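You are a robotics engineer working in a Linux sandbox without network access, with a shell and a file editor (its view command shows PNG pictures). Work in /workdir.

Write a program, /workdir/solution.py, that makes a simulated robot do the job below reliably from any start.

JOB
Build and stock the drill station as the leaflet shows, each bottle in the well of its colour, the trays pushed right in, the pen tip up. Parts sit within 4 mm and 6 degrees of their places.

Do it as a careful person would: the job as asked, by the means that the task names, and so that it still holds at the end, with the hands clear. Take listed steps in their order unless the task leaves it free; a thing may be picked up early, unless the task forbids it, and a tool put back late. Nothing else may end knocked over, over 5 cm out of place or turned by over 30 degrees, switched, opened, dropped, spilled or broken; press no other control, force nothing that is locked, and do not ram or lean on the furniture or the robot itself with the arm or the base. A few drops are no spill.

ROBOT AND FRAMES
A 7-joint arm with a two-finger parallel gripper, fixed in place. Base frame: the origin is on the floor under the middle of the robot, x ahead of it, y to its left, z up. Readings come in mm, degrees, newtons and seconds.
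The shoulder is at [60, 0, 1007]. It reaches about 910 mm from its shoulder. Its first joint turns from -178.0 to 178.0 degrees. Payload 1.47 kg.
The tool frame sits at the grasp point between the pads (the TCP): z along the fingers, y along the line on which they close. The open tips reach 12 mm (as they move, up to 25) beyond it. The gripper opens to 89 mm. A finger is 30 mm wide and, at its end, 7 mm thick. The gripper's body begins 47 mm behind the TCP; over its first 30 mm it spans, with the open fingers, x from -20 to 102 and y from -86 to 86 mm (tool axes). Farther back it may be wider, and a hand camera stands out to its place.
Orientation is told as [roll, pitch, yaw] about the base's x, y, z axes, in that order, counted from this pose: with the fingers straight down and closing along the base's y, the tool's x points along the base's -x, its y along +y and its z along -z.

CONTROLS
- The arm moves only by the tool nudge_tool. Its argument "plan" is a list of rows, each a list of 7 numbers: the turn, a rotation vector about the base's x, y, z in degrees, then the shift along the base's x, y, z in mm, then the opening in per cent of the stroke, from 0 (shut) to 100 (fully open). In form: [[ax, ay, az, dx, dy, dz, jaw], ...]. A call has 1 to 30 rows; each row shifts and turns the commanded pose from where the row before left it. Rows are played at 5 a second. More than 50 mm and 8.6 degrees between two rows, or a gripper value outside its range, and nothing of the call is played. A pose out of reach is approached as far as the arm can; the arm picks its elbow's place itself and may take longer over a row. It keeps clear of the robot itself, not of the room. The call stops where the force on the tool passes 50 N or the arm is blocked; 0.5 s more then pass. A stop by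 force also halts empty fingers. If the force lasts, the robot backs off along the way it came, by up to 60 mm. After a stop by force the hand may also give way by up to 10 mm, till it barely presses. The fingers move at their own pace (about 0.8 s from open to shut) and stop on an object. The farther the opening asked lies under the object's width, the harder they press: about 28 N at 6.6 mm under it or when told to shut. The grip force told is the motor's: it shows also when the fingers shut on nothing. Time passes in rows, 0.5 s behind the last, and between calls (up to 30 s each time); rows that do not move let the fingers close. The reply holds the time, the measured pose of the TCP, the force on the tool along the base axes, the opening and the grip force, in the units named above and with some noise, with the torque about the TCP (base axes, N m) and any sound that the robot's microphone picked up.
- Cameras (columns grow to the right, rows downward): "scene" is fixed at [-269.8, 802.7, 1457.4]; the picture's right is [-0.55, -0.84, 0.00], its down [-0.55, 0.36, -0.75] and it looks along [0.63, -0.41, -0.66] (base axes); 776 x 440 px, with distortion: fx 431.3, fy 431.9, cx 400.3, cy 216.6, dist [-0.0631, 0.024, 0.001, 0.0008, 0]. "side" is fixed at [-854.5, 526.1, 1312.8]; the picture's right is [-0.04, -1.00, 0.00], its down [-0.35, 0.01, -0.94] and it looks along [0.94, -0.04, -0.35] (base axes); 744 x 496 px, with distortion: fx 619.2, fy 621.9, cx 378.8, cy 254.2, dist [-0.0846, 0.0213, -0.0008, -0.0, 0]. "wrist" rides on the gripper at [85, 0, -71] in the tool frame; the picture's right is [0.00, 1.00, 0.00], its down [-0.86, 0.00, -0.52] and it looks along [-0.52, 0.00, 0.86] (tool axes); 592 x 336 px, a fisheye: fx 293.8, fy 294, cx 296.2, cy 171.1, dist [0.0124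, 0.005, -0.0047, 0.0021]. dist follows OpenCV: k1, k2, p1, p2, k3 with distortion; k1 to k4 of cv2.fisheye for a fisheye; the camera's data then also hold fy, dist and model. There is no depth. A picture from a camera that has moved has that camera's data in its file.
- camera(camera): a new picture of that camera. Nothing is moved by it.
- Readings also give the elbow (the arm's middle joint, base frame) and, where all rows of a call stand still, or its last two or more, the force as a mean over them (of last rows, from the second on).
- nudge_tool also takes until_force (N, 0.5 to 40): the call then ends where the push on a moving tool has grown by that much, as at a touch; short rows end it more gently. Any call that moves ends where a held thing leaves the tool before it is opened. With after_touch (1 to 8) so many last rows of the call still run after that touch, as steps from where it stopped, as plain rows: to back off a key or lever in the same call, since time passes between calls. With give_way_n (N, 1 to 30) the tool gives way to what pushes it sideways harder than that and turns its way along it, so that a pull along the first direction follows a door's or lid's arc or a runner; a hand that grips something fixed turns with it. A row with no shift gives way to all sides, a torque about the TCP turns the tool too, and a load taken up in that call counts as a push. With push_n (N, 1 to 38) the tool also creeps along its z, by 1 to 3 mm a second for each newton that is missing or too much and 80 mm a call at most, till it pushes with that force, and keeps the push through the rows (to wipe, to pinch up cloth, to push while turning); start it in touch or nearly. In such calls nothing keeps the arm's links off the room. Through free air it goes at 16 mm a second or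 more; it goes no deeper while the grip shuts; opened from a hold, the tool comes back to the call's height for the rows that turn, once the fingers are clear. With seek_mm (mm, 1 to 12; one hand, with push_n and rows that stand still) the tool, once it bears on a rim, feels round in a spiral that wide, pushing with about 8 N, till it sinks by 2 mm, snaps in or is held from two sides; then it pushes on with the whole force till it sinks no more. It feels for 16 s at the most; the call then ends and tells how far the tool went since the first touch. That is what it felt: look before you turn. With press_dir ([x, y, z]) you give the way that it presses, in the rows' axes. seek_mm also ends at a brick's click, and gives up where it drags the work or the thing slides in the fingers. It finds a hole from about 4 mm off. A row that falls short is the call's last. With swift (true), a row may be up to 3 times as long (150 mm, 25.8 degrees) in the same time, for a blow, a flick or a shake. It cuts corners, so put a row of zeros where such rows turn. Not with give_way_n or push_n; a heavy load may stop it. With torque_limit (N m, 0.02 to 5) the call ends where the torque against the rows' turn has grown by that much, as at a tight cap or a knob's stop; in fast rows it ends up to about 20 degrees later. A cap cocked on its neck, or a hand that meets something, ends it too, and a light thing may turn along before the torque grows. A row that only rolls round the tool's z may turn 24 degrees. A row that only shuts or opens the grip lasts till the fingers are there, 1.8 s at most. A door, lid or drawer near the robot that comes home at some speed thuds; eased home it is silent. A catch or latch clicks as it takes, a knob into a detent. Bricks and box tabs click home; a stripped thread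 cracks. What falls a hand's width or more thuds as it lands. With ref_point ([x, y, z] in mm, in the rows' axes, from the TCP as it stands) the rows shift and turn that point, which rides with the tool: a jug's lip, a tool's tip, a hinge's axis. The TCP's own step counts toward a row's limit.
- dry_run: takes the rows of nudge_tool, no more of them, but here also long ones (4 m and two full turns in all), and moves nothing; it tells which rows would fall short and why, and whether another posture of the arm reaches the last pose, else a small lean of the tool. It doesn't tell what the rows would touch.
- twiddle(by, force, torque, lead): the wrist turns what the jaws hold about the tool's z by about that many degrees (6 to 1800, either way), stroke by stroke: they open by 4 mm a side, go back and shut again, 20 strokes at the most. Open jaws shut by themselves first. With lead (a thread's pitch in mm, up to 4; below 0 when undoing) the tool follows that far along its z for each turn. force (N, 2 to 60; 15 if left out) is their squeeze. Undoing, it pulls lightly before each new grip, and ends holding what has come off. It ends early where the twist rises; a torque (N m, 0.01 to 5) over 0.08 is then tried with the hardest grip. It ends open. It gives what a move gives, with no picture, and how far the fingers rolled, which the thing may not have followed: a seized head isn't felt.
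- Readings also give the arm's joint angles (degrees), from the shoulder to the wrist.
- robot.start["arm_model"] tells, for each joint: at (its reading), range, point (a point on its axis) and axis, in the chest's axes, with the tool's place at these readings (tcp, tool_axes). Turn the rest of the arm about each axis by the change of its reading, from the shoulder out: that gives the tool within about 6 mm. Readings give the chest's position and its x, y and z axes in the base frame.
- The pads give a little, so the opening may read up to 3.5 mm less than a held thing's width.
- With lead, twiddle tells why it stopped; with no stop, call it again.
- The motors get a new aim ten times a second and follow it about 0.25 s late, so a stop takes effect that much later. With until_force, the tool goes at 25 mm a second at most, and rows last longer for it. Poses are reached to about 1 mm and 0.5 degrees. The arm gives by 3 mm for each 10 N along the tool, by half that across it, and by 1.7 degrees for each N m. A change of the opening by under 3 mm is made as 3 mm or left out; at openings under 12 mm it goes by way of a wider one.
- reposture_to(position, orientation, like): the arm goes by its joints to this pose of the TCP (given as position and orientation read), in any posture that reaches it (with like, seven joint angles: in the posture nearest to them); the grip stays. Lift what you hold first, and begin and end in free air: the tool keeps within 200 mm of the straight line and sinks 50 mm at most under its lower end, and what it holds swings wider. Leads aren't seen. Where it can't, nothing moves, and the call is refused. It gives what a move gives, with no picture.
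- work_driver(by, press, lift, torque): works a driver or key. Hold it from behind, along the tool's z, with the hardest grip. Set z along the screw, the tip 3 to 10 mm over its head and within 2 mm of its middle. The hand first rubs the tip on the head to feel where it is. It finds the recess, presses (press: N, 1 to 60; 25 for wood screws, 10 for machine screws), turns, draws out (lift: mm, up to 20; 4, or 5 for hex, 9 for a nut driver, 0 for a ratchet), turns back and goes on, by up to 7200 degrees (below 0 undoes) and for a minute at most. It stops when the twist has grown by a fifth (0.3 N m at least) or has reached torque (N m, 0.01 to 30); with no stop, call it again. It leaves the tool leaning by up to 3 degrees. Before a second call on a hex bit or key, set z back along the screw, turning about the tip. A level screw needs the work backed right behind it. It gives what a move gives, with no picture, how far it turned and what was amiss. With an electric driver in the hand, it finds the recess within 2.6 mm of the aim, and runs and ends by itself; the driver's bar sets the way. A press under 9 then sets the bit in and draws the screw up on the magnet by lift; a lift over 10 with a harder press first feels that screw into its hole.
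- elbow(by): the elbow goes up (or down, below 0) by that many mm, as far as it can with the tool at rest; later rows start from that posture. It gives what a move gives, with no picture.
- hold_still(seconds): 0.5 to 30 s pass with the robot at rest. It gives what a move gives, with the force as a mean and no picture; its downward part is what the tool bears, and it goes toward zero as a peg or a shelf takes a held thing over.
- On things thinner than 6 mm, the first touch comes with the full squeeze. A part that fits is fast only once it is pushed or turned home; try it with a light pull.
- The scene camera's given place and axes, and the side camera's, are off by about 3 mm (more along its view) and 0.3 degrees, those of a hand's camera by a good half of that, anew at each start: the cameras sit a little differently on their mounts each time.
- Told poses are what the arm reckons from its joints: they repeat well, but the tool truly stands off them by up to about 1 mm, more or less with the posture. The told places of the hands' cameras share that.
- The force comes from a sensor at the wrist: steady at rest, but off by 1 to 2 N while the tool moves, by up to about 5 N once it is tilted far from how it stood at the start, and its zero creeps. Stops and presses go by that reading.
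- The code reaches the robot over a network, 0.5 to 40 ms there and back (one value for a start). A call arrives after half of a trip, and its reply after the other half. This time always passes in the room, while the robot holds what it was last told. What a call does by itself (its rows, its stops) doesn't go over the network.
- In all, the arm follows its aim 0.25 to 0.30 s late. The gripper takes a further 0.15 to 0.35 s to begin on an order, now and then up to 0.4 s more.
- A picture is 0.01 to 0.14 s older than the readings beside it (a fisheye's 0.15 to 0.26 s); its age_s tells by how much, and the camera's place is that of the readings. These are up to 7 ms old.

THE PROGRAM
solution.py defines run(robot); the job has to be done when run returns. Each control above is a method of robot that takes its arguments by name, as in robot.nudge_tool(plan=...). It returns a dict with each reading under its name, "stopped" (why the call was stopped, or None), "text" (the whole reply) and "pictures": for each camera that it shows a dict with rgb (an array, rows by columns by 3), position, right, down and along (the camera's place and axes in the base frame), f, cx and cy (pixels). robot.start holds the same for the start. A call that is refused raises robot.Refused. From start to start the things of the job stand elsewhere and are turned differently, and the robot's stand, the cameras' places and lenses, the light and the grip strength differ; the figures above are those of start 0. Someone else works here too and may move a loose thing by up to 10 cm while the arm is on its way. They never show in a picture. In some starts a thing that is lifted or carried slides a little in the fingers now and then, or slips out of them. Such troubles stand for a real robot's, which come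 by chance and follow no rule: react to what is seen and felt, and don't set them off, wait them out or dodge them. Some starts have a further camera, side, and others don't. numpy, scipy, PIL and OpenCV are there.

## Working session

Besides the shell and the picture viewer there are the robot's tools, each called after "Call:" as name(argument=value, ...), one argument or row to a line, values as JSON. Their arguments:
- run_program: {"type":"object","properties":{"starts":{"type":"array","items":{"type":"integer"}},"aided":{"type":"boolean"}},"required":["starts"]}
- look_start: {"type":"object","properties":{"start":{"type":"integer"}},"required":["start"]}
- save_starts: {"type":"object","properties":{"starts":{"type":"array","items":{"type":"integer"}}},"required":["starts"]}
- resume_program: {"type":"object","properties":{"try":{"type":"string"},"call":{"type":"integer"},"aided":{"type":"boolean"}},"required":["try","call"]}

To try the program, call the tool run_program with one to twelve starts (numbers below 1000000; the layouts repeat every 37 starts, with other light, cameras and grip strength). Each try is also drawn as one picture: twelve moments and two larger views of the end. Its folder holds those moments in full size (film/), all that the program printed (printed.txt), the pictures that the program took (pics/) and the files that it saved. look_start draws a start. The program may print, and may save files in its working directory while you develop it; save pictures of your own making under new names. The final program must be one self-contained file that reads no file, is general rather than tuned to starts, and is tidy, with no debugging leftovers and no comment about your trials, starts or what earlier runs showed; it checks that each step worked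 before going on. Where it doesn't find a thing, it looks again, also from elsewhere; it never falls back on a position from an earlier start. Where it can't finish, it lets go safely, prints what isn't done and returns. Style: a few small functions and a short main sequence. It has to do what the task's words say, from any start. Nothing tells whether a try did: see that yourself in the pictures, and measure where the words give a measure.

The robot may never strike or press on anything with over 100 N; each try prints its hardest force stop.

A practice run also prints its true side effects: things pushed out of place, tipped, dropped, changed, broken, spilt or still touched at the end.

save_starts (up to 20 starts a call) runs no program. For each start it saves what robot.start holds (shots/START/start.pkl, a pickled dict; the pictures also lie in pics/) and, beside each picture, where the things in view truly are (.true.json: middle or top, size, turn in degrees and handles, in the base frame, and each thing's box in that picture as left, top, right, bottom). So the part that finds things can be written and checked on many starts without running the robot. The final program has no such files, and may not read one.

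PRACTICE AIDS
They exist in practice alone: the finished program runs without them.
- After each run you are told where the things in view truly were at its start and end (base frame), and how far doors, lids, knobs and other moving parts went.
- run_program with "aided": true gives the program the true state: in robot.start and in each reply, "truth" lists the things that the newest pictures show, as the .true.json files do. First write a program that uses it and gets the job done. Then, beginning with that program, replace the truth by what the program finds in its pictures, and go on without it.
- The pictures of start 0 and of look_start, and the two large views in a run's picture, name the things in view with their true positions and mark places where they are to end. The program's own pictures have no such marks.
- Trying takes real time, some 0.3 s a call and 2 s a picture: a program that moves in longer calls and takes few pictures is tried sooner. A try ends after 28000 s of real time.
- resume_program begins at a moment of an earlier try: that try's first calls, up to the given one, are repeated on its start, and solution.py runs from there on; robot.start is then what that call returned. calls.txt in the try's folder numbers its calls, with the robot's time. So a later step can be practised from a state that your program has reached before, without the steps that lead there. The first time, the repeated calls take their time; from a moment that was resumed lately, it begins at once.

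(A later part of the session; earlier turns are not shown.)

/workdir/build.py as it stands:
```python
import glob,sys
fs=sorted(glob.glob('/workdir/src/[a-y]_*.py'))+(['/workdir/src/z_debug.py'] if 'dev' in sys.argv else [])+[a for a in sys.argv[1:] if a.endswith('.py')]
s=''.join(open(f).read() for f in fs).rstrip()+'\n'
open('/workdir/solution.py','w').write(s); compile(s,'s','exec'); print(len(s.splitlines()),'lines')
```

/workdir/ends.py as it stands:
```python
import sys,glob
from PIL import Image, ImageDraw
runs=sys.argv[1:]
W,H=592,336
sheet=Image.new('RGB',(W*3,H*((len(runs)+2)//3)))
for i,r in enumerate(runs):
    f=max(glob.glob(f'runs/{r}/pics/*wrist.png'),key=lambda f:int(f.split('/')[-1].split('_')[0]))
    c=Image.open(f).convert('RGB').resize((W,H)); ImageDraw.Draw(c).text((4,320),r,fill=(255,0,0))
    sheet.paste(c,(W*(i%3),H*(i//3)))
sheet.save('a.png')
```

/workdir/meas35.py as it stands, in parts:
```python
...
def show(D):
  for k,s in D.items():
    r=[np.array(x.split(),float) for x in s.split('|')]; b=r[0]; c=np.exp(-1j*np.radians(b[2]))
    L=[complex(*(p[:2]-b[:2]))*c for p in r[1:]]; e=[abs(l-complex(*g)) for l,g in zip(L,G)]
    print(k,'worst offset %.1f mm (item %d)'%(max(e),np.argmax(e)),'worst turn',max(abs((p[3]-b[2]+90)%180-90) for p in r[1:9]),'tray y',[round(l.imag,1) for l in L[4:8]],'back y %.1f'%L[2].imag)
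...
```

Call:
run_program(
  starts=[1036,1037,1038,1039,1040,1041,1042,1043,1044,1045],
)

```text
start 1036: the program ran to its end; ended at 1128 s after 904 calls; force stops 0; side effects: none; picture: runs/042_start1036/film.png
truly, at the start (base frame, mm): station base middle [447.0, 462.0, 751.0], turned -40.0 degrees; railed tower side middle [642.0, 334.0, 806.0], turned -45.0 degrees; railed tower side middle [684.0, 291.0, 806.0], turned -45.0 degrees; tower back middle [732.0, 244.0, 801.0], turned -45.0 degrees; tower roof middle [503.0, 152.0, 756.0], turned -132.0 degrees; blue tower tray middle [301.0, 622.0, 752.0], turned -51.0 degrees; pink tower tray middle [125.0, 593.0, 752.0], turned -51.0 degrees; yellow tower tray middle [308.0, 731.0, 752.0], turned -50.0 degrees; teal tower tray middle [180.0, 524.0, 752.0], turned -51.0 degrees; red drill bottle middle [92.0, 666.0, 771.0], turned 132.0 degrees; orange drill bottle middle [652.0, 91.0, 771.0], turned -45.0 degrees; yellow drill bottle middle [213.0, 766.0, 771.0], turned -51.0 degrees; green drill bottle middle [608.0, 134.0, 771.0], turned -45.0 degrees; teal drill bottle middle [49.0, 635.0, 771.0], turned -51.0 degrees; blue drill bottle middle [783.0, 134.0, 754.0], turned 52.0 degrees; purple drill bottle middle [654.0, 180.0, 771.0], turned -45.0 degrees
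truly, at the end (base frame, mm): station base middle [447.0, 462.0, 751.0], turned -40.0 degrees; railed tower side middle [419.0, 476.0, 806.0], turned -40.0 degrees; railed tower side middle [466.0, 437.0, 806.0], turned 140.0 degrees; tower back middle [476.0, 498.0, 802.0], turned -40.0 degrees; tower roof middle [442.0, 456.0, 866.0], turned -39.0 degrees; blue tower tray middle [437.0, 448.0, 779.0], turned -40.0 degrees; pink tower tray middle [436.0, 448.0, 800.0], turned -39.0 degrees; yellow tower tray middle [435.0, 447.0, 821.0], turned -39.0 degrees; teal tower tray middle [436.0, 448.0, 842.0], turned -40.0 degrees; red drill bottle middle [356.0, 541.0, 771.0], turned 117.0 degrees; orange drill bottle middle [390.0, 512.0, 771.0], turned 12.0 degrees; yellow drill bottle middle [507.0, 416.0, 771.0], turned -7.0 degrees; green drill bottle middle [542.0, 388.0, 771.0], turned 14.0 degrees; teal drill bottle middle [326.0, 507.0, 771.0], turned -79.0 degrees; blue drill bottle middle [361.0, 477.0, 771.0], turned 162.0 degrees; purple drill bottle middle [479.0, 381.0, 771.0], turned 34.0 degrees
not done: nothing

start 1037: the program ran to its end; ended at 1171 s after 915 calls; force stops 0; side effects: none; picture: runs/042_start1037/film.png
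truly, at the start (base frame, mm): station base middle [505.0, -13.0, 751.0], turned -91.0 degrees; railed tower side middle [590.0, -218.0, 806.0], turned -90.0 degrees; railed tower side middle [590.0, -278.0, 806.0], turned -90.0 degrees; tower back middle [590.0, -345.0, 801.0], turned -90.0 degrees; tower roof middle [455.0, -243.0, 756.0], turned -90.0 degrees; blue tower tray middle [602.0, 204.0, 752.0], turned -91.0 degrees; pink tower tray middle [449.0, 295.0, 752.0], turned -91.0 degrees; yellow tower tray middle [604.0, 292.0, 752.0], turned -91.0 degrees; teal tower tray middle [447.0, 207.0, 752.0], turned -91.0 degrees; red drill bottle middle [501.0, 408.0, 771.0], turned 168.0 degrees; orange drill bottle middle [417.0, -352.0, 771.0], turned 81.0 degrees; yellow drill bottle middle [642.0, 410.0, 771.0], turned 26.0 degrees; green drill bottle middle [375.0, -304.0, 771.0], turned 87.0 degrees; teal drill bottle middle [422.0, 404.0, 771.0], turned 138.0 degrees; blue drill bottle middle [496.0, -455.0, 754.0], turned -173.0 degrees; purple drill bottle middle [515.0, -330.0, 771.0], turned -70.0 degrees
truly, at the end (base frame, mm): station base middle [505.0, -13.0, 751.0], turned -91.0 degrees; railed tower side middle [496.0, -43.0, 806.0], turned 89.0 degrees; railed tower side middle [497.0, 17.0, 806.0], turned -91.0 degrees; tower back middle [550.0, -14.0, 802.0], turned -91.0 degrees; tower roof middle [496.0, -13.0, 866.0], turned 89.0 degrees; blue tower tray middle [487.0, -12.0, 779.0], turned -90.0 degrees; pink tower tray middle [487.0, -12.0, 800.0], turned -91.0 degrees; yellow tower tray middle [487.0, -12.0, 821.0], turned -91.0 degrees; teal tower tray middle [487.0, -12.0, 842.0], turned -90.0 degrees; red drill bottle middle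 [508.0, 108.0, 771.0], turned 133.0 degrees; orange drill bottle middle [508.0, 62.0, 771.0], turned 154.0 degrees; yellow drill bottle middle [506.0, -90.0, 771.0], turned -107.0 degrees; green drill bottle middle [506.0, -135.0, 771.0], turned 86.0 degrees; teal drill bottle middle [463.0, 109.0, 771.0], turned 89.0 degrees; blue drill bottle middle [463.0, 63.0, 771.0], turned 33.0 degrees; purple drill bottle middle [461.0, -89.0, 771.0], turned -8.0 degrees
not done: nothing

start 1038: the program ran to its end; ended at 1793 s after 1413 calls; force stops 0; side effects: none; picture: runs/042_start1038/film.png
truly, at the start (base frame, mm): station base middle [495.0, -55.0, 751.0], turned -90.0 degrees; railed tower side middle [536.0, -258.0, 806.0], turned -88.0 degrees; railed tower side middle [539.0, -318.0, 806.0], turned -88.0 degrees; tower back middle [542.0, -385.0, 801.0], turned -88.0 degrees; tower roof middle [402.0, -289.0, 756.0], turned -88.0 degrees; blue tower tray middle [561.0, 164.0, 752.0], turned 108.0 degrees; pink tower tray middle [362.0, 245.0, 752.0], turned -85.0 degrees; yellow tower tray middle [517.0, 257.0, 752.0], turned -85.0 degrees; teal tower tray middle [305.0, 109.0, 751.0], turned -74.0 degrees; red drill bottle middle [412.0, 344.0, 771.0], turned -116.0 degrees; orange drill bottle middle [405.0, -470.0, 771.0], turned -116.0 degrees; yellow drill bottle middle [532.0, 339.0, 771.0], turned -85.0 degrees; green drill bottle middle [376.0, -382.0, 771.0], turned -88.0 degrees; teal drill bottle middle [351.0, 335.0, 771.0], turned -90.0 degrees; blue drill bottle middle [478.0, -467.0, 771.0], turned 28.0 degrees; purple drill bottle middle [429.0, -407.0, 771.0], turned 26.0 degrees
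truly, at the end (base frame, mm): station base middle [495.0, -55.0, 751.0], turned -90.0 degrees; railed tower side middle [487.0, -25.0, 806.0], turned -90.0 degrees; railed tower side middle [487.0, -85.0, 806.0], turned 90.0 degrees; tower back middle [541.0, -54.0, 802.0], turned 90.0 degrees; tower roof middle [487.0, -55.0, 866.0], turned -90.0 degrees; blue tower tray middle [475.0, -56.0, 779.0], turned -90.0 degrees; pink tower tray middle [477.0, -55.0, 800.0], turned -90.0 degrees; yellow tower tray middle [478.0, -56.0, 821.0], turned -90.0 degrees; teal tower tray middle [477.0, -55.0, 842.0], turned -90.0 degrees; red drill bottle middle [497.0, 66.0, 771.0], turned -55.0 degrees; orange drill bottle middle [498.0, 21.0, 771.0], turned -28.0 degrees; yellow drill bottle middle [497.0, -131.0, 771.0], turned -101.0 degrees; green drill bottle middle [498.0, -176.0, 771.0], turned -16.0 degrees; teal drill bottle middle [453.0, 66.0, 771.0], turned -130.0 degrees; blue drill bottle middle [452.0, 22.0, 771.0], turned 86.0 degrees; purple drill bottle middle [453.0, -131.0, 771.0], turned 54.0 degrees
the back does not go in
the back does not go in
the back does not go in
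the back does not go in
the back does not go in
the pink tray has shifted in the fingers
not done: nothing

start 1039: the program ran to its end; ended at 1286 s after 967 calls; force stops 0; side effects: none; picture: runs/042_start1039/film.png
truly, at the start (base frame, mm): station base middle [436.0, 483.0, 751.0], turned -43.0 degrees; railed tower side middle [607.0, 369.0, 806.0], turned -45.0 degrees; railed tower side middle [649.0, 327.0, 806.0], turned -45.0 degrees; tower back middle [697.0, 279.0, 801.0], turned -45.0 degrees; tower roof middle [529.0, 256.0, 756.0], turned -45.0 degrees; blue tower tray middle [291.0, 654.0, 752.0], turned -45.0 degrees; pink tower tray middle [119.0, 607.0, 752.0], turned -45.0 degrees; yellow tower tray middle [257.0, 766.0, 752.0], turned -63.0 degrees; teal tower tray middle [181.0, 544.0, 752.0], turned -45.0 degrees; red drill bottle middle [88.0, 689.0, 771.0], turned -45.0 degrees; orange drill bottle middle [665.0, 88.0, 754.0], turned -134.0 degrees; yellow drill bottle middle [177.0, 810.0, 771.0], turned 108.0 degrees; green drill bottle middle [546.0, 113.0, 771.0], turned -89.0 degrees; teal drill bottle middle [11.0, 648.0, 771.0], turned 44.0 degrees; blue drill bottle middle [756.0, 176.0, 754.0], turned 50.0 degrees; purple drill bottle middle [614.0, 200.0, 771.0], turned -117.0 degrees
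truly, at the end (base frame, mm): station base middle [436.0, 483.0, 751.0], turned -43.0 degrees; railed tower side middle [409.0, 498.0, 806.0], turned -43.0 degrees; railed tower side middle [453.0, 457.0, 806.0], turned 137.0 degrees; tower back middle [467.0, 516.0, 801.0], turned -43.0 degrees; tower roof middle [431.0, 477.0, 866.0], turned -43.0 degrees; blue tower tray middle [425.0, 469.0, 779.0], turned -43.0 degrees; pink tower tray middle [424.0, 469.0, 800.0], turned -43.0 degrees; yellow tower tray middle [423.0, 469.0, 821.0], turned -43.0 degrees; teal tower tray middle [424.0, 469.0, 842.0], turned -43.0 degrees; red drill bottle middle [349.0, 566.0, 771.0], turned -85.0 degrees; orange drill bottle middle [381.0, 536.0, 771.0], turned -10.0 degrees; yellow drill bottle middle [493.0, 434.0, 771.0], turned -14.0 degrees; green drill bottle middle [526.0, 403.0, 771.0], turned -30.0 degrees; teal drill bottle middle [319.0, 534.0, 771.0], turned 9.0 degrees; blue drill bottle middle [351.0, 503.0, 771.0], turned 155.0 degrees; purple drill bottle middle [463.0, 400.0, 771.0], turned -88.0 degrees
the red bottle is not where it was
not done: nothing

start 1040: the program ran to its end; ended at 1314 s after 1035 calls; force stops 0; side effects: none; picture: runs/042_start1040/film.png
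truly, at the start (base frame, mm): station base middle [452.0, 363.0, 751.0], turned -47.0 degrees; railed tower side middle [642.0, 263.0, 806.0], turned -45.0 degrees; railed tower side middle [684.0, 221.0, 806.0], turned -45.0 degrees; tower back middle [732.0, 173.0, 801.0], turned -45.0 degrees; tower roof middle [564.0, 150.0, 756.0], turned -45.0 degrees; blue tower tray middle [329.0, 549.0, 752.0], turned -42.0 degrees; pink tower tray middle [142.0, 499.0, 752.0], turned 136.0 degrees; yellow tower tray middle [300.0, 669.0, 752.0], turned -135.0 degrees; teal tower tray middle [217.0, 386.0, 752.0], turned 68.0 degrees; red drill bottle middle [125.0, 679.0, 754.0], turned -125.0 degrees; orange drill bottle middle [625.0, -35.0, 771.0], turned -74.0 degrees; yellow drill bottle middle [207.0, 715.0, 771.0], turned -33.0 degrees; green drill bottle middle [608.0, 64.0, 771.0], turned -45.0 degrees; teal drill bottle middle [85.0, 541.0, 771.0], turned -109.0 degrees; blue drill bottle middle [735.0, 6.0, 754.0], turned -132.0 degrees; purple drill bottle middle [674.0, 128.0, 771.0], turned -148.0 degrees
truly, at the end (base frame, mm): station base middle [452.0, 363.0, 751.0], turned -47.0 degrees; railed tower side middle [426.0, 380.0, 806.0], turned -48.0 degrees; railed tower side middle [467.0, 336.0, 806.0], turned 133.0 degrees; tower back middle [486.0, 395.0, 802.0], turned -47.0 degrees; tower roof middle [446.0, 358.0, 866.0], turned -48.0 degrees; blue tower tray middle [439.0, 352.0, 779.0], turned -47.0 degrees; pink tower tray middle [439.0, 352.0, 800.0], turned -47.0 degrees; yellow tower tray middle [438.0, 351.0, 821.0], turned -47.0 degrees; teal tower tray middle [439.0, 350.0, 842.0], turned -48.0 degrees; red drill bottle middle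 [372.0, 453.0, 771.0], turned -163.0 degrees; orange drill bottle middle [402.0, 420.0, 771.0], turned -2.0 degrees; yellow drill bottle middle [505.0, 309.0, 771.0], turned -77.0 degrees; green drill bottle middle [536.0, 275.0, 771.0], turned 14.0 degrees; teal drill bottle middle [339.0, 423.0, 771.0], turned -138.0 degrees; blue drill bottle middle [370.0, 390.0, 771.0], turned 31.0 degrees; purple drill bottle middle [472.0, 278.0, 771.0], turned -151.0 degrees
not done: nothing

start 1041: the program ran to its end; ended at 1321 s after 1026 calls; force stops 0; side effects: none; picture: runs/042_start1041/film.png
truly, at the start (base frame, mm): station base middle [308.0, 447.0, 751.0], turned -46.0 degrees; railed tower side middle [505.0, 342.0, 806.0], turned -45.0 degrees; railed tower side middle [548.0, 300.0, 806.0], turned -45.0 degrees; tower back middle [595.0, 252.0, 801.0], turned -45.0 degrees; tower roof middle [357.0, 170.0, 756.0], turned -75.0 degrees; blue tower tray middle [185.0, 619.0, 752.0], turned -45.0 degrees; pink tower tray middle [13.0, 571.0, 752.0], turned -45.0 degrees; yellow tower tray middle [147.0, 745.0, 752.0], turned -132.0 degrees; teal tower tray middle [61.0, 465.0, 752.0], turned -86.0 degrees; red drill bottle middle [-98.0, 677.0, 754.0], turned -134.0 degrees; orange drill bottle middle [496.0, 36.0, 771.0], turned 65.0 degrees; yellow drill bottle middle [47.0, 756.0, 771.0], turned -62.0 degrees; green drill bottle middle [487.0, 154.0, 771.0], turned 22.0 degrees; teal drill bottle middle [-62.0, 582.0, 771.0], turned 36.0 degrees; blue drill bottle middle [565.0, 165.0, 771.0], turned 166.0 degrees; purple drill bottle middle [518.0, 189.0, 771.0], turned -45.0 degrees
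truly, at the end (base frame, mm): station base middle [308.0, 447.0, 751.0], turned -46.0 degrees; railed tower side middle [281.0, 463.0, 806.0], turned -46.0 degrees; railed tower side middle [323.0, 420.0, 806.0], turned 134.0 degrees; tower back middle [340.0, 479.0, 802.0], turned -46.0 degrees; tower roof middle [302.0, 441.0, 866.0], turned -46.0 degrees; blue tower tray middle [294.0, 435.0, 779.0], turned -46.0 degrees; pink tower tray middle [295.0, 433.0, 800.0], turned -46.0 degrees; yellow tower tray middle [296.0, 434.0, 821.0], turned -46.0 degrees; teal tower tray middle [294.0, 435.0, 842.0], turned -46.0 degrees; red drill bottle middle [224.0, 535.0, 771.0], turned -102.0 degrees; orange drill bottle middle [257.0, 503.0, 771.0], turned -177.0 degrees; yellow drill bottle middle [363.0, 394.0, 771.0], turned 147.0 degrees; green drill bottle middle [393.0, 362.0, 771.0], turned 86.0 degrees; teal drill bottle middle [193.0, 504.0, 771.0], turned 95.0 degrees; blue drill bottle middle [224.0, 472.0, 771.0], turned -123.0 degrees; purple drill bottle middle [331.0, 362.0, 771.0], turned 43.0 degrees
the red bottle slipped out of the fingers
the roof has shifted in the fingers
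not done: nothing

start 1042: the program ran to its end; ended at 1091 s after 879 calls; force stops 0; side effects: none; picture: runs/042_start1042/film.png
truly, at the start (base frame, mm): station base middle [507.0, 10.0, 751.0], turned -90.0 degrees; railed tower side middle [544.0, -205.0, 806.0], turned -87.0 degrees; railed tower side middle [547.0, -265.0, 806.0], turned -87.0 degrees; tower back middle [550.0, -331.0, 801.0], turned -87.0 degrees; tower roof middle [411.0, -236.0, 756.0], turned -87.0 degrees; blue tower tray middle [511.0, 216.0, 752.0], turned -95.0 degrees; pink tower tray middle [364.0, 317.0, 752.0], turned -95.0 degrees; yellow tower tray middle [519.0, 304.0, 752.0], turned -95.0 degrees; teal tower tray middle [357.0, 229.0, 752.0], turned -95.0 degrees; red drill bottle middle [440.0, 409.0, 771.0], turned -41.0 degrees; orange drill bottle middle [370.0, -461.0, 754.0], turned -174.0 degrees; yellow drill bottle middle [551.0, 412.0, 771.0], turned -5.0 degrees; green drill bottle middle [385.0, -329.0, 771.0], turned -87.0 degrees; teal drill bottle middle [330.0, 380.0, 771.0], turned -5.0 degrees; blue drill bottle middle [452.0, -388.0, 771.0], turned -87.0 degrees; purple drill bottle middle [450.0, -326.0, 771.0], turned -87.0 degrees
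truly, at the end (base frame, mm): station base middle [507.0, 10.0, 751.0], turned -90.0 degrees; railed tower side middle [499.0, 40.0, 806.0], turned -90.0 degrees; railed tower side middle [499.0, -20.0, 806.0], turned 90.0 degrees; tower back middle [552.0, 10.0, 801.0], turned -89.0 degrees; tower roof middle [498.0, 10.0, 866.0], turned -90.0 degrees; blue tower tray middle [487.0, 10.0, 779.0], turned -90.0 degrees; pink tower tray middle [488.0, 10.0, 800.0], turned -90.0 degrees; yellow tower tray middle [488.0, 11.0, 821.0], turned -90.0 degrees; teal tower tray middle [488.0, 11.0, 842.0], turned -90.0 degrees; red drill bottle middle [507.0, 131.0, 771.0], turned -132.0 degrees; orange drill bottle middle [508.0, 86.0, 771.0], turned 125.0 degrees; yellow drill bottle middle [509.0, -66.0, 771.0], turned -123.0 degrees; green drill bottle middle [509.0, -111.0, 771.0], turned -116.0 degrees; teal drill bottle middle [463.0, 130.0, 771.0], turned -45.0 degrees; blue drill bottle middle [463.0, 86.0, 771.0], turned -11.0 degrees; purple drill bottle middle [464.0, -66.0, 771.0], turned -41.0 degrees
not done: nothing

start 1043: the program ran to its end; ended at 2024 s after 787 calls; force stops 0; side effects: none; picture: runs/042_start1043/film.png
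truly, at the start (base frame, mm): station base middle [353.0, 431.0, 751.0], turned -49.0 degrees; railed tower side middle [547.0, 314.0, 806.0], turned -45.0 degrees; railed tower side middle [589.0, 272.0, 806.0], turned -45.0 degrees; tower back middle [636.0, 224.0, 801.0], turned -45.0 degrees; tower roof middle [469.0, 202.0, 756.0], turned -45.0 degrees; blue tower tray middle [217.0, 598.0, 752.0], turned -42.0 degrees; pink tower tray middle [48.0, 540.0, 752.0], turned -42.0 degrees; yellow tower tray middle [163.0, 684.0, 752.0], turned -45.0 degrees; teal tower tray middle [122.0, 402.0, 750.0], turned -129.0 degrees; red drill bottle middle [3.0, 627.0, 771.0], turned -43.0 degrees; orange drill bottle middle [592.0, 21.0, 754.0], turned -133.0 degrees; yellow drill bottle middle [100.0, 757.0, 771.0], turned -21.0 degrees; green drill bottle middle [514.0, 134.0, 771.0], turned 46.0 degrees; teal drill bottle middle [-57.0, 590.0, 771.0], turned -69.0 degrees; blue drill bottle middle [666.0, 84.0, 754.0], turned 39.0 degrees; purple drill bottle middle [590.0, 132.0, 771.0], turned -176.0 degrees
truly, at the end (base frame, mm): station base middle [353.0, 431.0, 751.0], turned -49.0 degrees; railed tower side middle [592.0, 296.0, 806.0], turned -48.0 degrees; railed tower side middle [632.0, 252.0, 806.0], turned -48.0 degrees; tower back middle [675.0, 209.0, 802.0], turned -49.0 degrees; tower roof middle [500.0, 195.0, 756.0], turned -48.0 degrees; blue tower tray middle [217.0, 598.0, 752.0], turned -42.0 degrees; pink tower tray middle [48.0, 540.0, 752.0], turned -42.0 degrees; yellow tower tray middle [163.0, 684.0, 752.0], turned -45.0 degrees; teal tower tray middle [122.0, 402.0, 750.0], turned -129.0 degrees; red drill bottle middle [276.0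, 524.0, 771.0], turned 21.0 degrees; orange drill bottle middle [304.0, 490.0, 771.0], turned -22.0 degrees; yellow drill bottle middle [406.0, 376.0, 771.0], turned -82.0 degrees; green drill bottle middle [435.0, 343.0, 771.0], turned 150.0 degrees; teal drill bottle middle [242.0, 494.0, 771.0], turned 0.0 degrees; blue drill bottle middle [734.0, -78.0, 754.0], turned 124.0 degrees; purple drill bottle middle [372.0, 346.0, 771.0], turned -102.0 degrees
the blue bottle is not where it was
the blue bottle slipped out of the fingers
the fingers cannot get at the blue bottle
the fingers cannot get at the blue bottle
the fingers cannot get at the blue bottle
the fingers cannot get at the blue bottle
the fingers cannot get at the blue bottle
the fingers cannot get at the blue bottle
the fingers cannot get at the blue bottle
the fingers cannot get at the blue bottle
the fingers cannot get at the blue bottle
the fingers cannot get at the blue bottle
the fingers cannot get at the blue bottle
the fingers cannot get at the blue bottle
the fingers cannot get at the blue bottle
the fingers cannot get at the blue bottle
the fingers cannot get at the blue bottle
the fingers cannot get at the blue bottle
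the fingers cannot get at the blue bottle
the fingers cannot get at the blue bottle
the fingers cannot get at the blue bottle
the fingers cannot get at the blue bottle
the fingers cannot get at the blue bottle
the fingers cannot get at the blue bottle
the fingers cannot get at the blue bottle
the fingers cannot get at the blue bottle
the fingers cannot get at the blue bottle
the fingers cannot get at the blue bottle
the fingers cannot get at the blue bottle
the fingers cannot get at the blue bottle
the fingers cannot get at the blue bottle
giving up at the blue bottle
not done: blue bottle, left side, right side, back, roof, blue tray, pink tray, yellow tray, teal tray, pen, wax pot

start 1044: the program ran to its end; ended at 1062 s after 842 calls; force stops 0; side effects: none; picture: runs/042_start1044/film.png
truly, at the start (base frame, mm): station base middle [389.0, 382.0, 751.0], turned -45.0 degrees; railed tower side middle [586.0, 270.0, 806.0], turned -49.0 degrees; railed tower side middle [625.0, 224.0, 806.0], turned -49.0 degrees; tower back middle [669.0, 174.0, 801.0], turned -49.0 degrees; tower roof middle [500.0, 163.0, 756.0], turned -49.0 degrees; blue tower tray middle [279.0, 555.0, 752.0], turned -48.0 degrees; pink tower tray middle [104.0, 518.0, 752.0], turned -48.0 degrees; yellow tower tray middle [220.0, 621.0, 752.0], turned -48.0 degrees; teal tower tray middle [129.0, 398.0, 752.0], turned 75.0 degrees; red drill bottle middle [74.0, 612.0, 771.0], turned 32.0 degrees; orange drill bottle middle [571.0, 59.0, 771.0], turned 33.0 degrees; yellow drill bottle middle [165.0, 737.0, 771.0], turned 28.0 degrees; green drill bottle middle [480.0, 46.0, 771.0], turned 144.0 degrees; teal drill bottle middle [-12.0, 578.0, 771.0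], turned 78.0 degrees; blue drill bottle middle [627.0, 69.0, 771.0], turned -49.0 degrees; purple drill bottle middle [586.0, 116.0, 771.0], turned -49.0 degrees
truly, at the end (base frame, mm): station base middle [389.0, 382.0, 751.0], turned -45.0 degrees; railed tower side middle [404.0, 355.0, 806.0], turned 135.0 degrees; railed tower side middle [362.0, 398.0, 806.0], turned -45.0 degrees; tower back middle [422.0, 415.0, 802.0], turned -45.0 degrees; tower roof middle [383.0, 377.0, 866.0], turned -45.0 degrees; blue tower tray middle [376.0, 370.0, 779.0], turned -45.0 degrees; pink tower tray middle [376.0, 369.0, 800.0], turned -45.0 degrees; yellow tower tray middle [377.0, 369.0, 821.0], turned -45.0 degrees; teal tower tray middle [376.0, 370.0, 842.0], turned -45.0 degrees; red drill bottle middle [304.0, 469.0, 771.0], turned -84.0 degrees; orange drill bottle middle [337.0, 437.0, 771.0], turned 1.0 degrees; yellow drill bottle middle [444.0, 329.0, 771.0], turned 1.0 degrees; green drill bottle middle [476.0, 298.0, 771.0], turned 99.0 degrees; teal drill bottle middle [273.0, 438.0, 771.0], turned 34.0 degrees; blue drill bottle middle [305.0, 406.0, 771.0], turned 25.0 degrees; purple drill bottle middle [412.0, 298.0, 771.0], turned -5.0 degrees
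not done: nothing

start 1045: the program ran to its end; ended at 1069 s after 881 calls; force stops 0; side effects: none; picture: runs/042_start1045/film.png
truly, at the start (base frame, mm): station base middle [484.0, 38.0, 751.0], turned -97.0 degrees; railed tower side middle [540.0, -168.0, 806.0], turned -90.0 degrees; railed tower side middle [540.0, -228.0, 806.0], turned -90.0 degrees; tower back middle [540.0, -295.0, 801.0], turned -90.0 degrees; tower roof middle [405.0, -193.0, 756.0], turned -90.0 degrees; blue tower tray middle [544.0, 243.0, 752.0], turned -92.0 degrees; pink tower tray middle [392.0, 336.0, 752.0], turned -92.0 degrees; yellow tower tray middle [547.0, 331.0, 752.0], turned -92.0 degrees; teal tower tray middle [334.0, 229.0, 752.0], turned -178.0 degrees; red drill bottle middle [421.0, 426.0, 771.0], turned 52.0 degrees; orange drill bottle middle [423.0, -296.0, 771.0], turned -1.0 degrees; yellow drill bottle middle [587.0, 447.0, 771.0], turned -115.0 degrees; green drill bottle middle [318.0, -195.0, 771.0], turned -47.0 degrees; teal drill bottle middle [361.0, 417.0, 771.0], turned -92.0 degrees; blue drill bottle middle [440.0, -347.0, 771.0], turned -90.0 degrees; purple drill bottle middle [481.0, -273.0, 771.0], turned -47.0 degrees
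truly, at the end (base frame, mm): station base middle [484.0, 38.0, 751.0], turned -97.0 degrees; railed tower side middle [480.0, 69.0, 806.0], turned -97.0 degrees; railed tower side middle [473.0, 8.0, 806.0], turned 83.0 degrees; tower back middle [531.0, 31.0, 802.0], turned -97.0 degrees; tower roof middle [476.0, 38.0, 866.0], turned -97.0 degrees; blue tower tray middle [467.0, 39.0, 779.0], turned -97.0 degrees; pink tower tray middle [468.0, 40.0, 800.0], turned -96.0 degrees; yellow tower tray middle [467.0, 40.0, 821.0], turned -97.0 degrees; teal tower tray middle [468.0, 40.0, 842.0], turned -97.0 degrees; red drill bottle middle [501.0, 157.0, 771.0], turned 69.0 degrees; orange drill bottle middle [495.0, 112.0, 771.0], turned 122.0 degrees; yellow drill bottle middle [477.0, -38.0, 771.0], turned 111.0 degrees; green drill bottle middle [471.0, -84.0, 771.0], turned -110.0 degrees; teal drill bottle middle [456.0, 163.0, 771.0], turned -149.0 degrees; blue drill bottle middle [450.0, 118.0, 771.0], turned -30.0 degrees; purple drill bottle middle [432.0, -32.0, 771.0], turned 60.0 degrees
the red bottle is not where it was
not done: nothing
```

```bash
cd /workdir; cat meas37.py | cut -c1-260 | head -30; echo ...; cat t79.py; cat ends2.py; grep -n "def show" -B12 -A22 meas*.py | head -70 | cut -c1-200
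```

```text
from meas35 import show
D={
1012:"318 453 -45|292 468 806 -45|334 426 806 135|350 485 801 -45|313 447 866 -45|305 440 779 -45|305 440 800 -45|305 440 821 -45|305 439 842 -45|234 540|266 508|374 401|405 369|203 508|235 476|341 369",
1013:"493 426 -44|466 441 806 -44|509 399 806 136|524 458 801 -44|487 421 866 -44|481 412 779 -44|481 412 800 -44|480 412 821 -44|480 412 842 -45|407 511|440 480|548 374|581 343|377 480|409 448|518 342",
1014:"421 427 -45|394 443 806 -45|437 401 806 135|455 461 802 -45|416 421 866 -44|410 415 779 -45|409 414 800 -45|409 414 821 -45|409 414 842 -44|336 514|369 482|478 375|509 344|305 482|337 451|446 343",
1015:"473 -7 -86|463 23 806 -86|468 -37 806 94|519 -4 802 -86|466 -7 866 -86|455 -7 779 -86|456 -7 800 -86|456 -7 821 -86|455 -7 842 -86|467 115|469 69|481 -82|483 -127|422 110|425 66|436 -85",
1016:"395 390 -44|368 405 806 -44|411 364 806 136|428 424 802 -44|389 385 866 -44|383 378 779 -44|382 377 800 -44|383 377 821 -44|382 376 842 -44|309 476|341 444|451 339|484 308|278 443|310 412|420 307",
1017:"384 371 -39|356 384 806 -39|402 346 806 141|413 407 802 -39|379 364 866 -39|373 357 779 -38|373 358 800 -39|372 357 821 -39|372 358 842 -39|291 448|327 421|444 325|480 297|263 414|298 385|416 290",
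1018:"450 283 -44|423 299 806 -44|466 257 806 136|482 317 802 -44|444 278 866 136|437 271 779 -44|438 270 800 -44|438 270 821 -44|437 271 842 -44|365 370|397 337|506 232|538 201|333 337|366 306|475 200",
1019:"354 417 -45|327 433 806 -45|369 391 806 135|386 449 801 -45|348 412 866 135|340 405 779 -45|341 405 800 -45|340 404 821 -45|340 405 842 -45|270 505|301 473|408 365|441 334|238 472|269 441|377 334",
1020:"428 348 -42|401 363 806 -42|445 323 806 138|459 381 801 -42|423 343 866 138|415 335 779 -42|417 334 800 -42|416 335 821 -42|415 335 842 -42|340 430|373 400|486 299|520 269|310 398|343 367|456 266",
1021:"437 485 -46|411 502 806 -46|453 459 806 134|470 517 802 -46|432 480 866 -46|424 474 779 -46|424 473 800 -46|424 473 821 -46|423 473 842 -46|355 574|386 541|492 433|523 400|323 543|353 510|460 401",
1022:"424 488 -45|397 504 806 -45|440 461 806 135|456 520 801 -45|419 483 866 -45|412 475 779 -45|412 475 800 -45|411 475 821 -45|412 474 842 -45|341 575|372 543|480 436|511 405|308 544|341 512|448 404",
1023:"403 385 -49|377 403 806 -49|417 357 806 131|438 415 802 -49|397 380 866 -49|389 374 779 -49|388 373 800 -49|389 372 821 -49|389 374 842 -49|324 478|355 444|453 329|484 295|290 447|320 415|420 300"}
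show(D)
...
from t72 import *
import sys,importlib
D=importlib.import_module(sys.argv[1]).D; run=sys.argv[2]
def one(item):
    k,s=item; b=[float(x) for x in s.split('|')[0].split()]
    C=Clean(f'{run}_start{k}',b); B=C.base.pose; N=station(C.base); out=[str(k)]
    names=[n for n in N if 'pen' in n or 'pot' in n or n=='pink bottle']
    for n in names:
        p,seat=N[n]; scene=C.base.placed()+[x for m,(q,_) in N.items() if q is not p for x in q.placed()]
        best=None
        for i in C.ids[::-1][:(1 if 'pot' in n else 14)]:
            v,T=C.view(i,44)
            if Trace(v,p,p.pose,scene,1).plain.sum()<25: continue
            P,sc=fit(p,p.pose,[v],scene,(3,3,2,2,2,3))
            if sc>.5: best=(i,P,sc); break
        if best:
            o,r=difference(p.pose@shift(*p.middle),best[1]@shift(*p.middle))
            out.append('%s: pic -%d off %.1f tilt %.1f sc %.2f'%(n,len(C.ids)-C.ids.index(best[0]),norm(o),angle(best[1][:3,2],UP),best[2]))
        else: out.append(n+': ???')
    return ' | '.join(out)
from multiprocessing import Pool
with Pool(4) as P:
    for l in P.map(one,list(D.items())): print(l)
from dev import *
import os
ims=[]
for d in sorted(glob.glob('runs/'+sys.argv[1])):
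    f=sorted(glob.glob(d+'/film/*.png'))[-1]; im=cv2.imread(f)
    js=sorted(glob.glob(d+'/pics/*_scene.json'))
    c=json.load(open(js[0])) if js else None
    s=int(d.split('start')[1])
    # the station: found by the truth that the tool printed is not at hand here, so use the layout's saved start
    b=[t for t in truth(s%37) if t['name']=='station base'][0]
    c['rgb']=im[...,::-1]; c.setdefault('model','opencv'); 
    if 'f' not in c: c['f']=c['fx']
    v=View(c); u,w=v.project(np.array([[*b['centre'][:2],810.]]))[0].astype(int)
    pad=cv2.copyMakeBorder(im,100,100,100,100,0)
    crop=cv2.resize(pad[w+100-62:w+100+62,u+100-74:u+100+74],None,fx=3,fy=3,interpolation=cv2.INTER_CUBIC)
    cv2.putText(crop,d[5:],(4,18),0,.55,(0,255,255),2); ims.append(crop)
while len(ims)%4: ims.append(ims[0]*0)
cv2.imwrite('a.png',np.vstack([np.hstack(ims[i:i+4]) for i in range(0,len(ims),4)]))
meas35.py-6-1002:"436 483 -43|409 498 806 -43|453 457 806 137|468 517 802 -43|432 478 866 -43|424 471 779 -43|425 470 800 -43|424 470 821 -43|424 471 842 -43|350 568|382 537|493 433|527 403|319 535|35
meas35.py-7-1003:"452 363 -47|426 380 806 -48|467 336 806 132|486 394 802 -47|447 358 866 -48|438 352 779 -48|439 351 800 -47|439 352 821 -47|438 351 842 -47|371 453|403 420|505 308|536 275|339 424|36
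meas35.py-8-1004:"308 447 -46|281 463 806 -46|323 420 806 135|341 480 802 -46|303 442 866 -46|295 435 779 -46|294 435 800 -46|296 435 821 -45|295 435 842 -46|224 535|257 503|363 394|394 362|193 503|22
meas35.py-9-1005:"507 9 -90|499 40 806 -90|499 -21 806 90|552 10 801 -90|498 9 866 -90|489 9 779 -90|488 10 800 -90|489 9 821 -90|489 10 842 -90|508 130|508 86|509 -67|509 -112|463 130|464 85|464 -67"
meas35.py-10-1006:"353 431 -49|327 449 806 -49|368 404 806 131|389 462 802 -49|348 427 866 -49|341 420 779 -49|339 420 800 -49|339 420 821 -49|340 419 842 -49|275 524|304 490|405 376|435 342|242 494|2
meas35.py-11-1007:"389 382 -45|362 398 806 -45|405 355 806 135|421 413 801 -45|383 376 866 -45|375 369 779 -45|376 369 800 -45|376 369 821 -45|376 369 842 -45|305 469|337 438|444 330|476 298|274 437|3
meas35.py-12-1008:"484 37 -97|480 68 806 -97|473 9 806 83|529 32 801 83|477 39 866 -97|465 39 779 -97|466 40 800 -97|465 41 821 -97|466 40 842 -97|500 157|495 113|477 -39|472 -83|456 162|451 119|433 -
meas35.py-13-1009:"358 416 -55|335 436 806 -55|369 386 806 125|396 441 802 -56|353 412 866 -55|344 405 779 -56|344 407 800 -56|344 405 821 -55|342 406 842 -55|292 516|317 479|404 354|429 318|254 490|2
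meas35.py-14-1010:"460 453 -45|433 468 806 -45|476 426 806 135|492 484 801 135|455 447 866 -45|447 440 779 -45|447 440 800 -45|447 439 821 -45|446 439 842 -45|376 539|407 508|515 400|547 369|344 508|3
meas35.py-15-1011:"465 389 -45|438 404 806 -45|481 362 806 136|498 423 802 -45|460 383 866 -44|454 376 779 -44|453 377 800 -45|453 376 821 -45|453 376 842 -45|381 475|413 444|520 337|553 305|349 444|3
meas35.py-16-G=[(-30,-8),(30,-8),(0,45),(0,-8)]+[(0,-18.75)]*4+[(-121,2),(-76,2),(76,2),(121,2),(-121,-43),(-76,-43),(76,-43)]
meas35.py-17-import sys
meas35.py:18:def show(D):
meas35.py-19-  for k,s in D.items():
meas35.py-20-    r=[np.array(x.split(),float) for x in s.split('|')]; b=r[0]; c=np.exp(-1j*np.radians(b[2]))
meas35.py-21-    L=[complex(*(p[:2]-b[:2]))*c for p in r[1:]]; e=[abs(l-complex(*g)) for l,g in zip(L,G)]
meas35.py-22-    print(k,'worst offset %.1f mm (item %d)'%(max(e),np.argmax(e)),'worst turn',max(abs((p[3]-b[2]+90)%180-90) for p in r[1:9]),'tray y',[round(l.imag,1) for l in L[4:8]],'back y %.1f'%L[
meas35.py-23-if __name__=='__main__': show(D)
```

```bash
cd /workdir && cat > meas42.py <<'E'
from meas35 import show
D={
1036:"447 462 -40|419 476 806 -40|466 437 806 140|476 498 802 -40|442 456 866 -39|437 448 779 -40|436 448 800 -39|435 447 821 -39|436 448 842 -40|356 541|390 512|507 416|542 388|326 507|361 477|479 381",
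1037:"505 -13 -91|497 17 806 -91|496 -43 806 89|550 -14 802 -91|496 -13 866 89|487 -12 779 -90|487 -12 800 -91|487 -12 821 -91|487 -12 842 -90|508 108|508 62|506 -90|506 -135|463 109|463 63|461 -89",
1038:"495 -55 -90|487 -25 806 -90|487 -85 806 90|541 -54 802 90|487 -55 866 -90|475 -56 779 -90|477 -55 800 -90|478 -56 821 -90|477 -55 842 -90|497 66|498 21|497 -131|498 -176|453 66|452 22|453 -131",
1039:"436 483 -43|409 498 806 -43|453 457 806 137|467 516 801 -43|431 477 866 -43|425 469 779 -43|424 469 800 -43|423 469 821 -43|424 469 842 -43|349 566|381 536|493 434|526 403|319 534|351 503|463 400",
1040:"452 363 -47|426 380 806 -48|467 336 806 133|486 395 802 -47|446 358 866 -48|439 352 779 -47|439 352 800 -47|438 351 821 -47|439 350 842 -48|372 453|402 420|505 309|536 275|339 423|370 390|472 278",
1041:"308 447 -46|281 463 806 -46|323 420 806 134|340 479 802 -46|302 441 866 -46|294 435 779 -46|295 433 800 -46|296 434 821 -46|294 435 842 -46|224 535|257 503|363 394|393 362|193 504|224 472|331 362",
1042:"507 10 -90|499 40 806 -90|499 -20 806 90|552 10 801 -89|498 10 866 -90|487 10 779 -90|488 10 800 -90|488 11 821 -90|488 11 842 -90|507 131|508 86|509 -66|509 -111|463 130|463 86|464 -66",
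1044:"389 382 -45|362 398 806 -45|404 355 806 135|422 415 802 -45|383 377 866 -45|376 370 779 -45|376 369 800 -45|377 369 821 -45|376 370 842 -45|304 469|337 437|444 329|476 298|273 438|305 406|412 298",
1045:"484 38 -97|480 69 806 -97|473 8 806 83|531 31 802 -97|476 38 866 -97|467 39 779 -97|468 40 800 -96|467 40 821 -97|468 40 842 -97|501 157|495 112|477 -38|471 -84|456 163|450 118|432 -32"}
if __name__=='__main__': show(D)
E
cp solution.py solution_042.py; python meas42.py; python build.py dev >/dev/null; timeout 200 python t79.py meas42 042; python ends2.py '042_*'; cp a.png e1.png; python ends.py 042_start1036 042_start1037 042_start1038 042_start1039 042_start1040 042_start1041 042_start1042 042_start1044 042_start1045; python build.py; cmp solution.py solution_042.py && echo same
```

```text
1036 worst offset 2.5 mm (item 11) worst turn 1.0 tray y [np.float64(-17.2), np.float64(-17.8), np.float64(-19.2), np.float64(-17.8)] back y 46.2
1037 worst offset 1.5 mm (item 11) worst turn 1.0 tray y [np.float64(-18.0), np.float64(-18.0), np.float64(-18.0), np.float64(-18.0)] back y 45.0
1038 worst offset 2.0 mm (item 6) worst turn 0.0 tray y [np.float64(-20.0), np.float64(-18.0), np.float64(-17.0), np.float64(-18.0)] back y 46.0
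1039 worst offset 1.8 mm (item 4) worst turn 0.0 tray y [np.float64(-17.7), np.float64(-18.4), np.float64(-19.1), np.float64(-18.4)] back y 45.3
1040 worst offset 1.9 mm (item 4) worst turn 1.0 tray y [np.float64(-17.0), np.float64(-17.0), np.float64(-18.4), np.float64(-18.4)] back y 46.7
1041 worst offset 1.5 mm (item 6) worst turn 0.0 tray y [np.float64(-18.4), np.float64(-19.1), np.float64(-17.7), np.float64(-18.4)] back y 45.2
1042 worst offset 2.0 mm (item 8) worst turn 1.0 tray y [np.float64(-20.0), np.float64(-19.0), np.float64(-19.0), np.float64(-19.0)] back y 45.0
1044 worst offset 1.7 mm (item 2) worst turn 0.0 tray y [np.float64(-17.7), np.float64(-18.4), np.float64(-17.7), np.float64(-17.7)] back y 46.7
1045 worst offset 2.8 mm (item 2) worst turn 1.0 tray y [np.float64(-17.0), np.float64(-16.1), np.float64(-17.1), np.float64(-16.1)] back y 47.5
1036 | pink bottle: pic -1 off 1.0 tilt 0.2 sc 0.83 | pen: pic -1 off 0.3 tilt 0.6 sc 0.73 | wax pot: pic -1 off 0.4 tilt 0.1 sc 0.85
1037 | pink bottle: pic -6 off 0.6 tilt 0.1 sc 0.57 | pen: pic -1 off 0.8 tilt 0.7 sc 0.65 | wax pot: pic -1 off 0.5 tilt 0.4 sc 0.84
1038 | pink bottle: pic -6 off 0.8 tilt 0.1 sc 0.69 | pen: pic -1 off 1.0 tilt 0.4 sc 0.72 | wax pot: pic -1 off 0.6 tilt 0.1 sc 0.86
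1039 | pink bottle: ??? | pen: pic -1 off 1.3 tilt 0.5 sc 0.70 | wax pot: pic -1 off 0.7 tilt 0.1 sc 0.88
1040 | pink bottle: pic -6 off 1.0 tilt 0.2 sc 0.98 | pen: pic -1 off 0.9 tilt 0.7 sc 0.67 | wax pot: pic -1 off 0.7 tilt 0.3 sc 0.85
1041 | pink bottle: pic -1 off 0.2 tilt 0.1 sc 0.75 | pen: pic -1 off 0.7 tilt 0.4 sc 0.70 | wax pot: pic -1 off 1.2 tilt 0.1 sc 0.88
1042 | pink bottle: pic -6 off 0.5 tilt 0.2 sc 0.83 | pen: pic -1 off 0.7 tilt 0.2 sc 0.70 | wax pot: pic -1 off 0.4 tilt 0.2 sc 0.81
1044 | pink bottle: pic -4 off 0.8 tilt 0.2 sc 0.63 | pen: pic -1 off 1.5 tilt 1.0 sc 0.73 | wax pot: pic -1 off 0.7 tilt 0.2 sc 0.87
1045 | pink bottle: pic -1 off 0.8 tilt 0.2 sc 0.81 | pen: pic -1 off 0.6 tilt 1.0 sc 0.75 | wax pot: pic -1 off 0.6 tilt 0.1 sc 0.80
1825 lines
same
```

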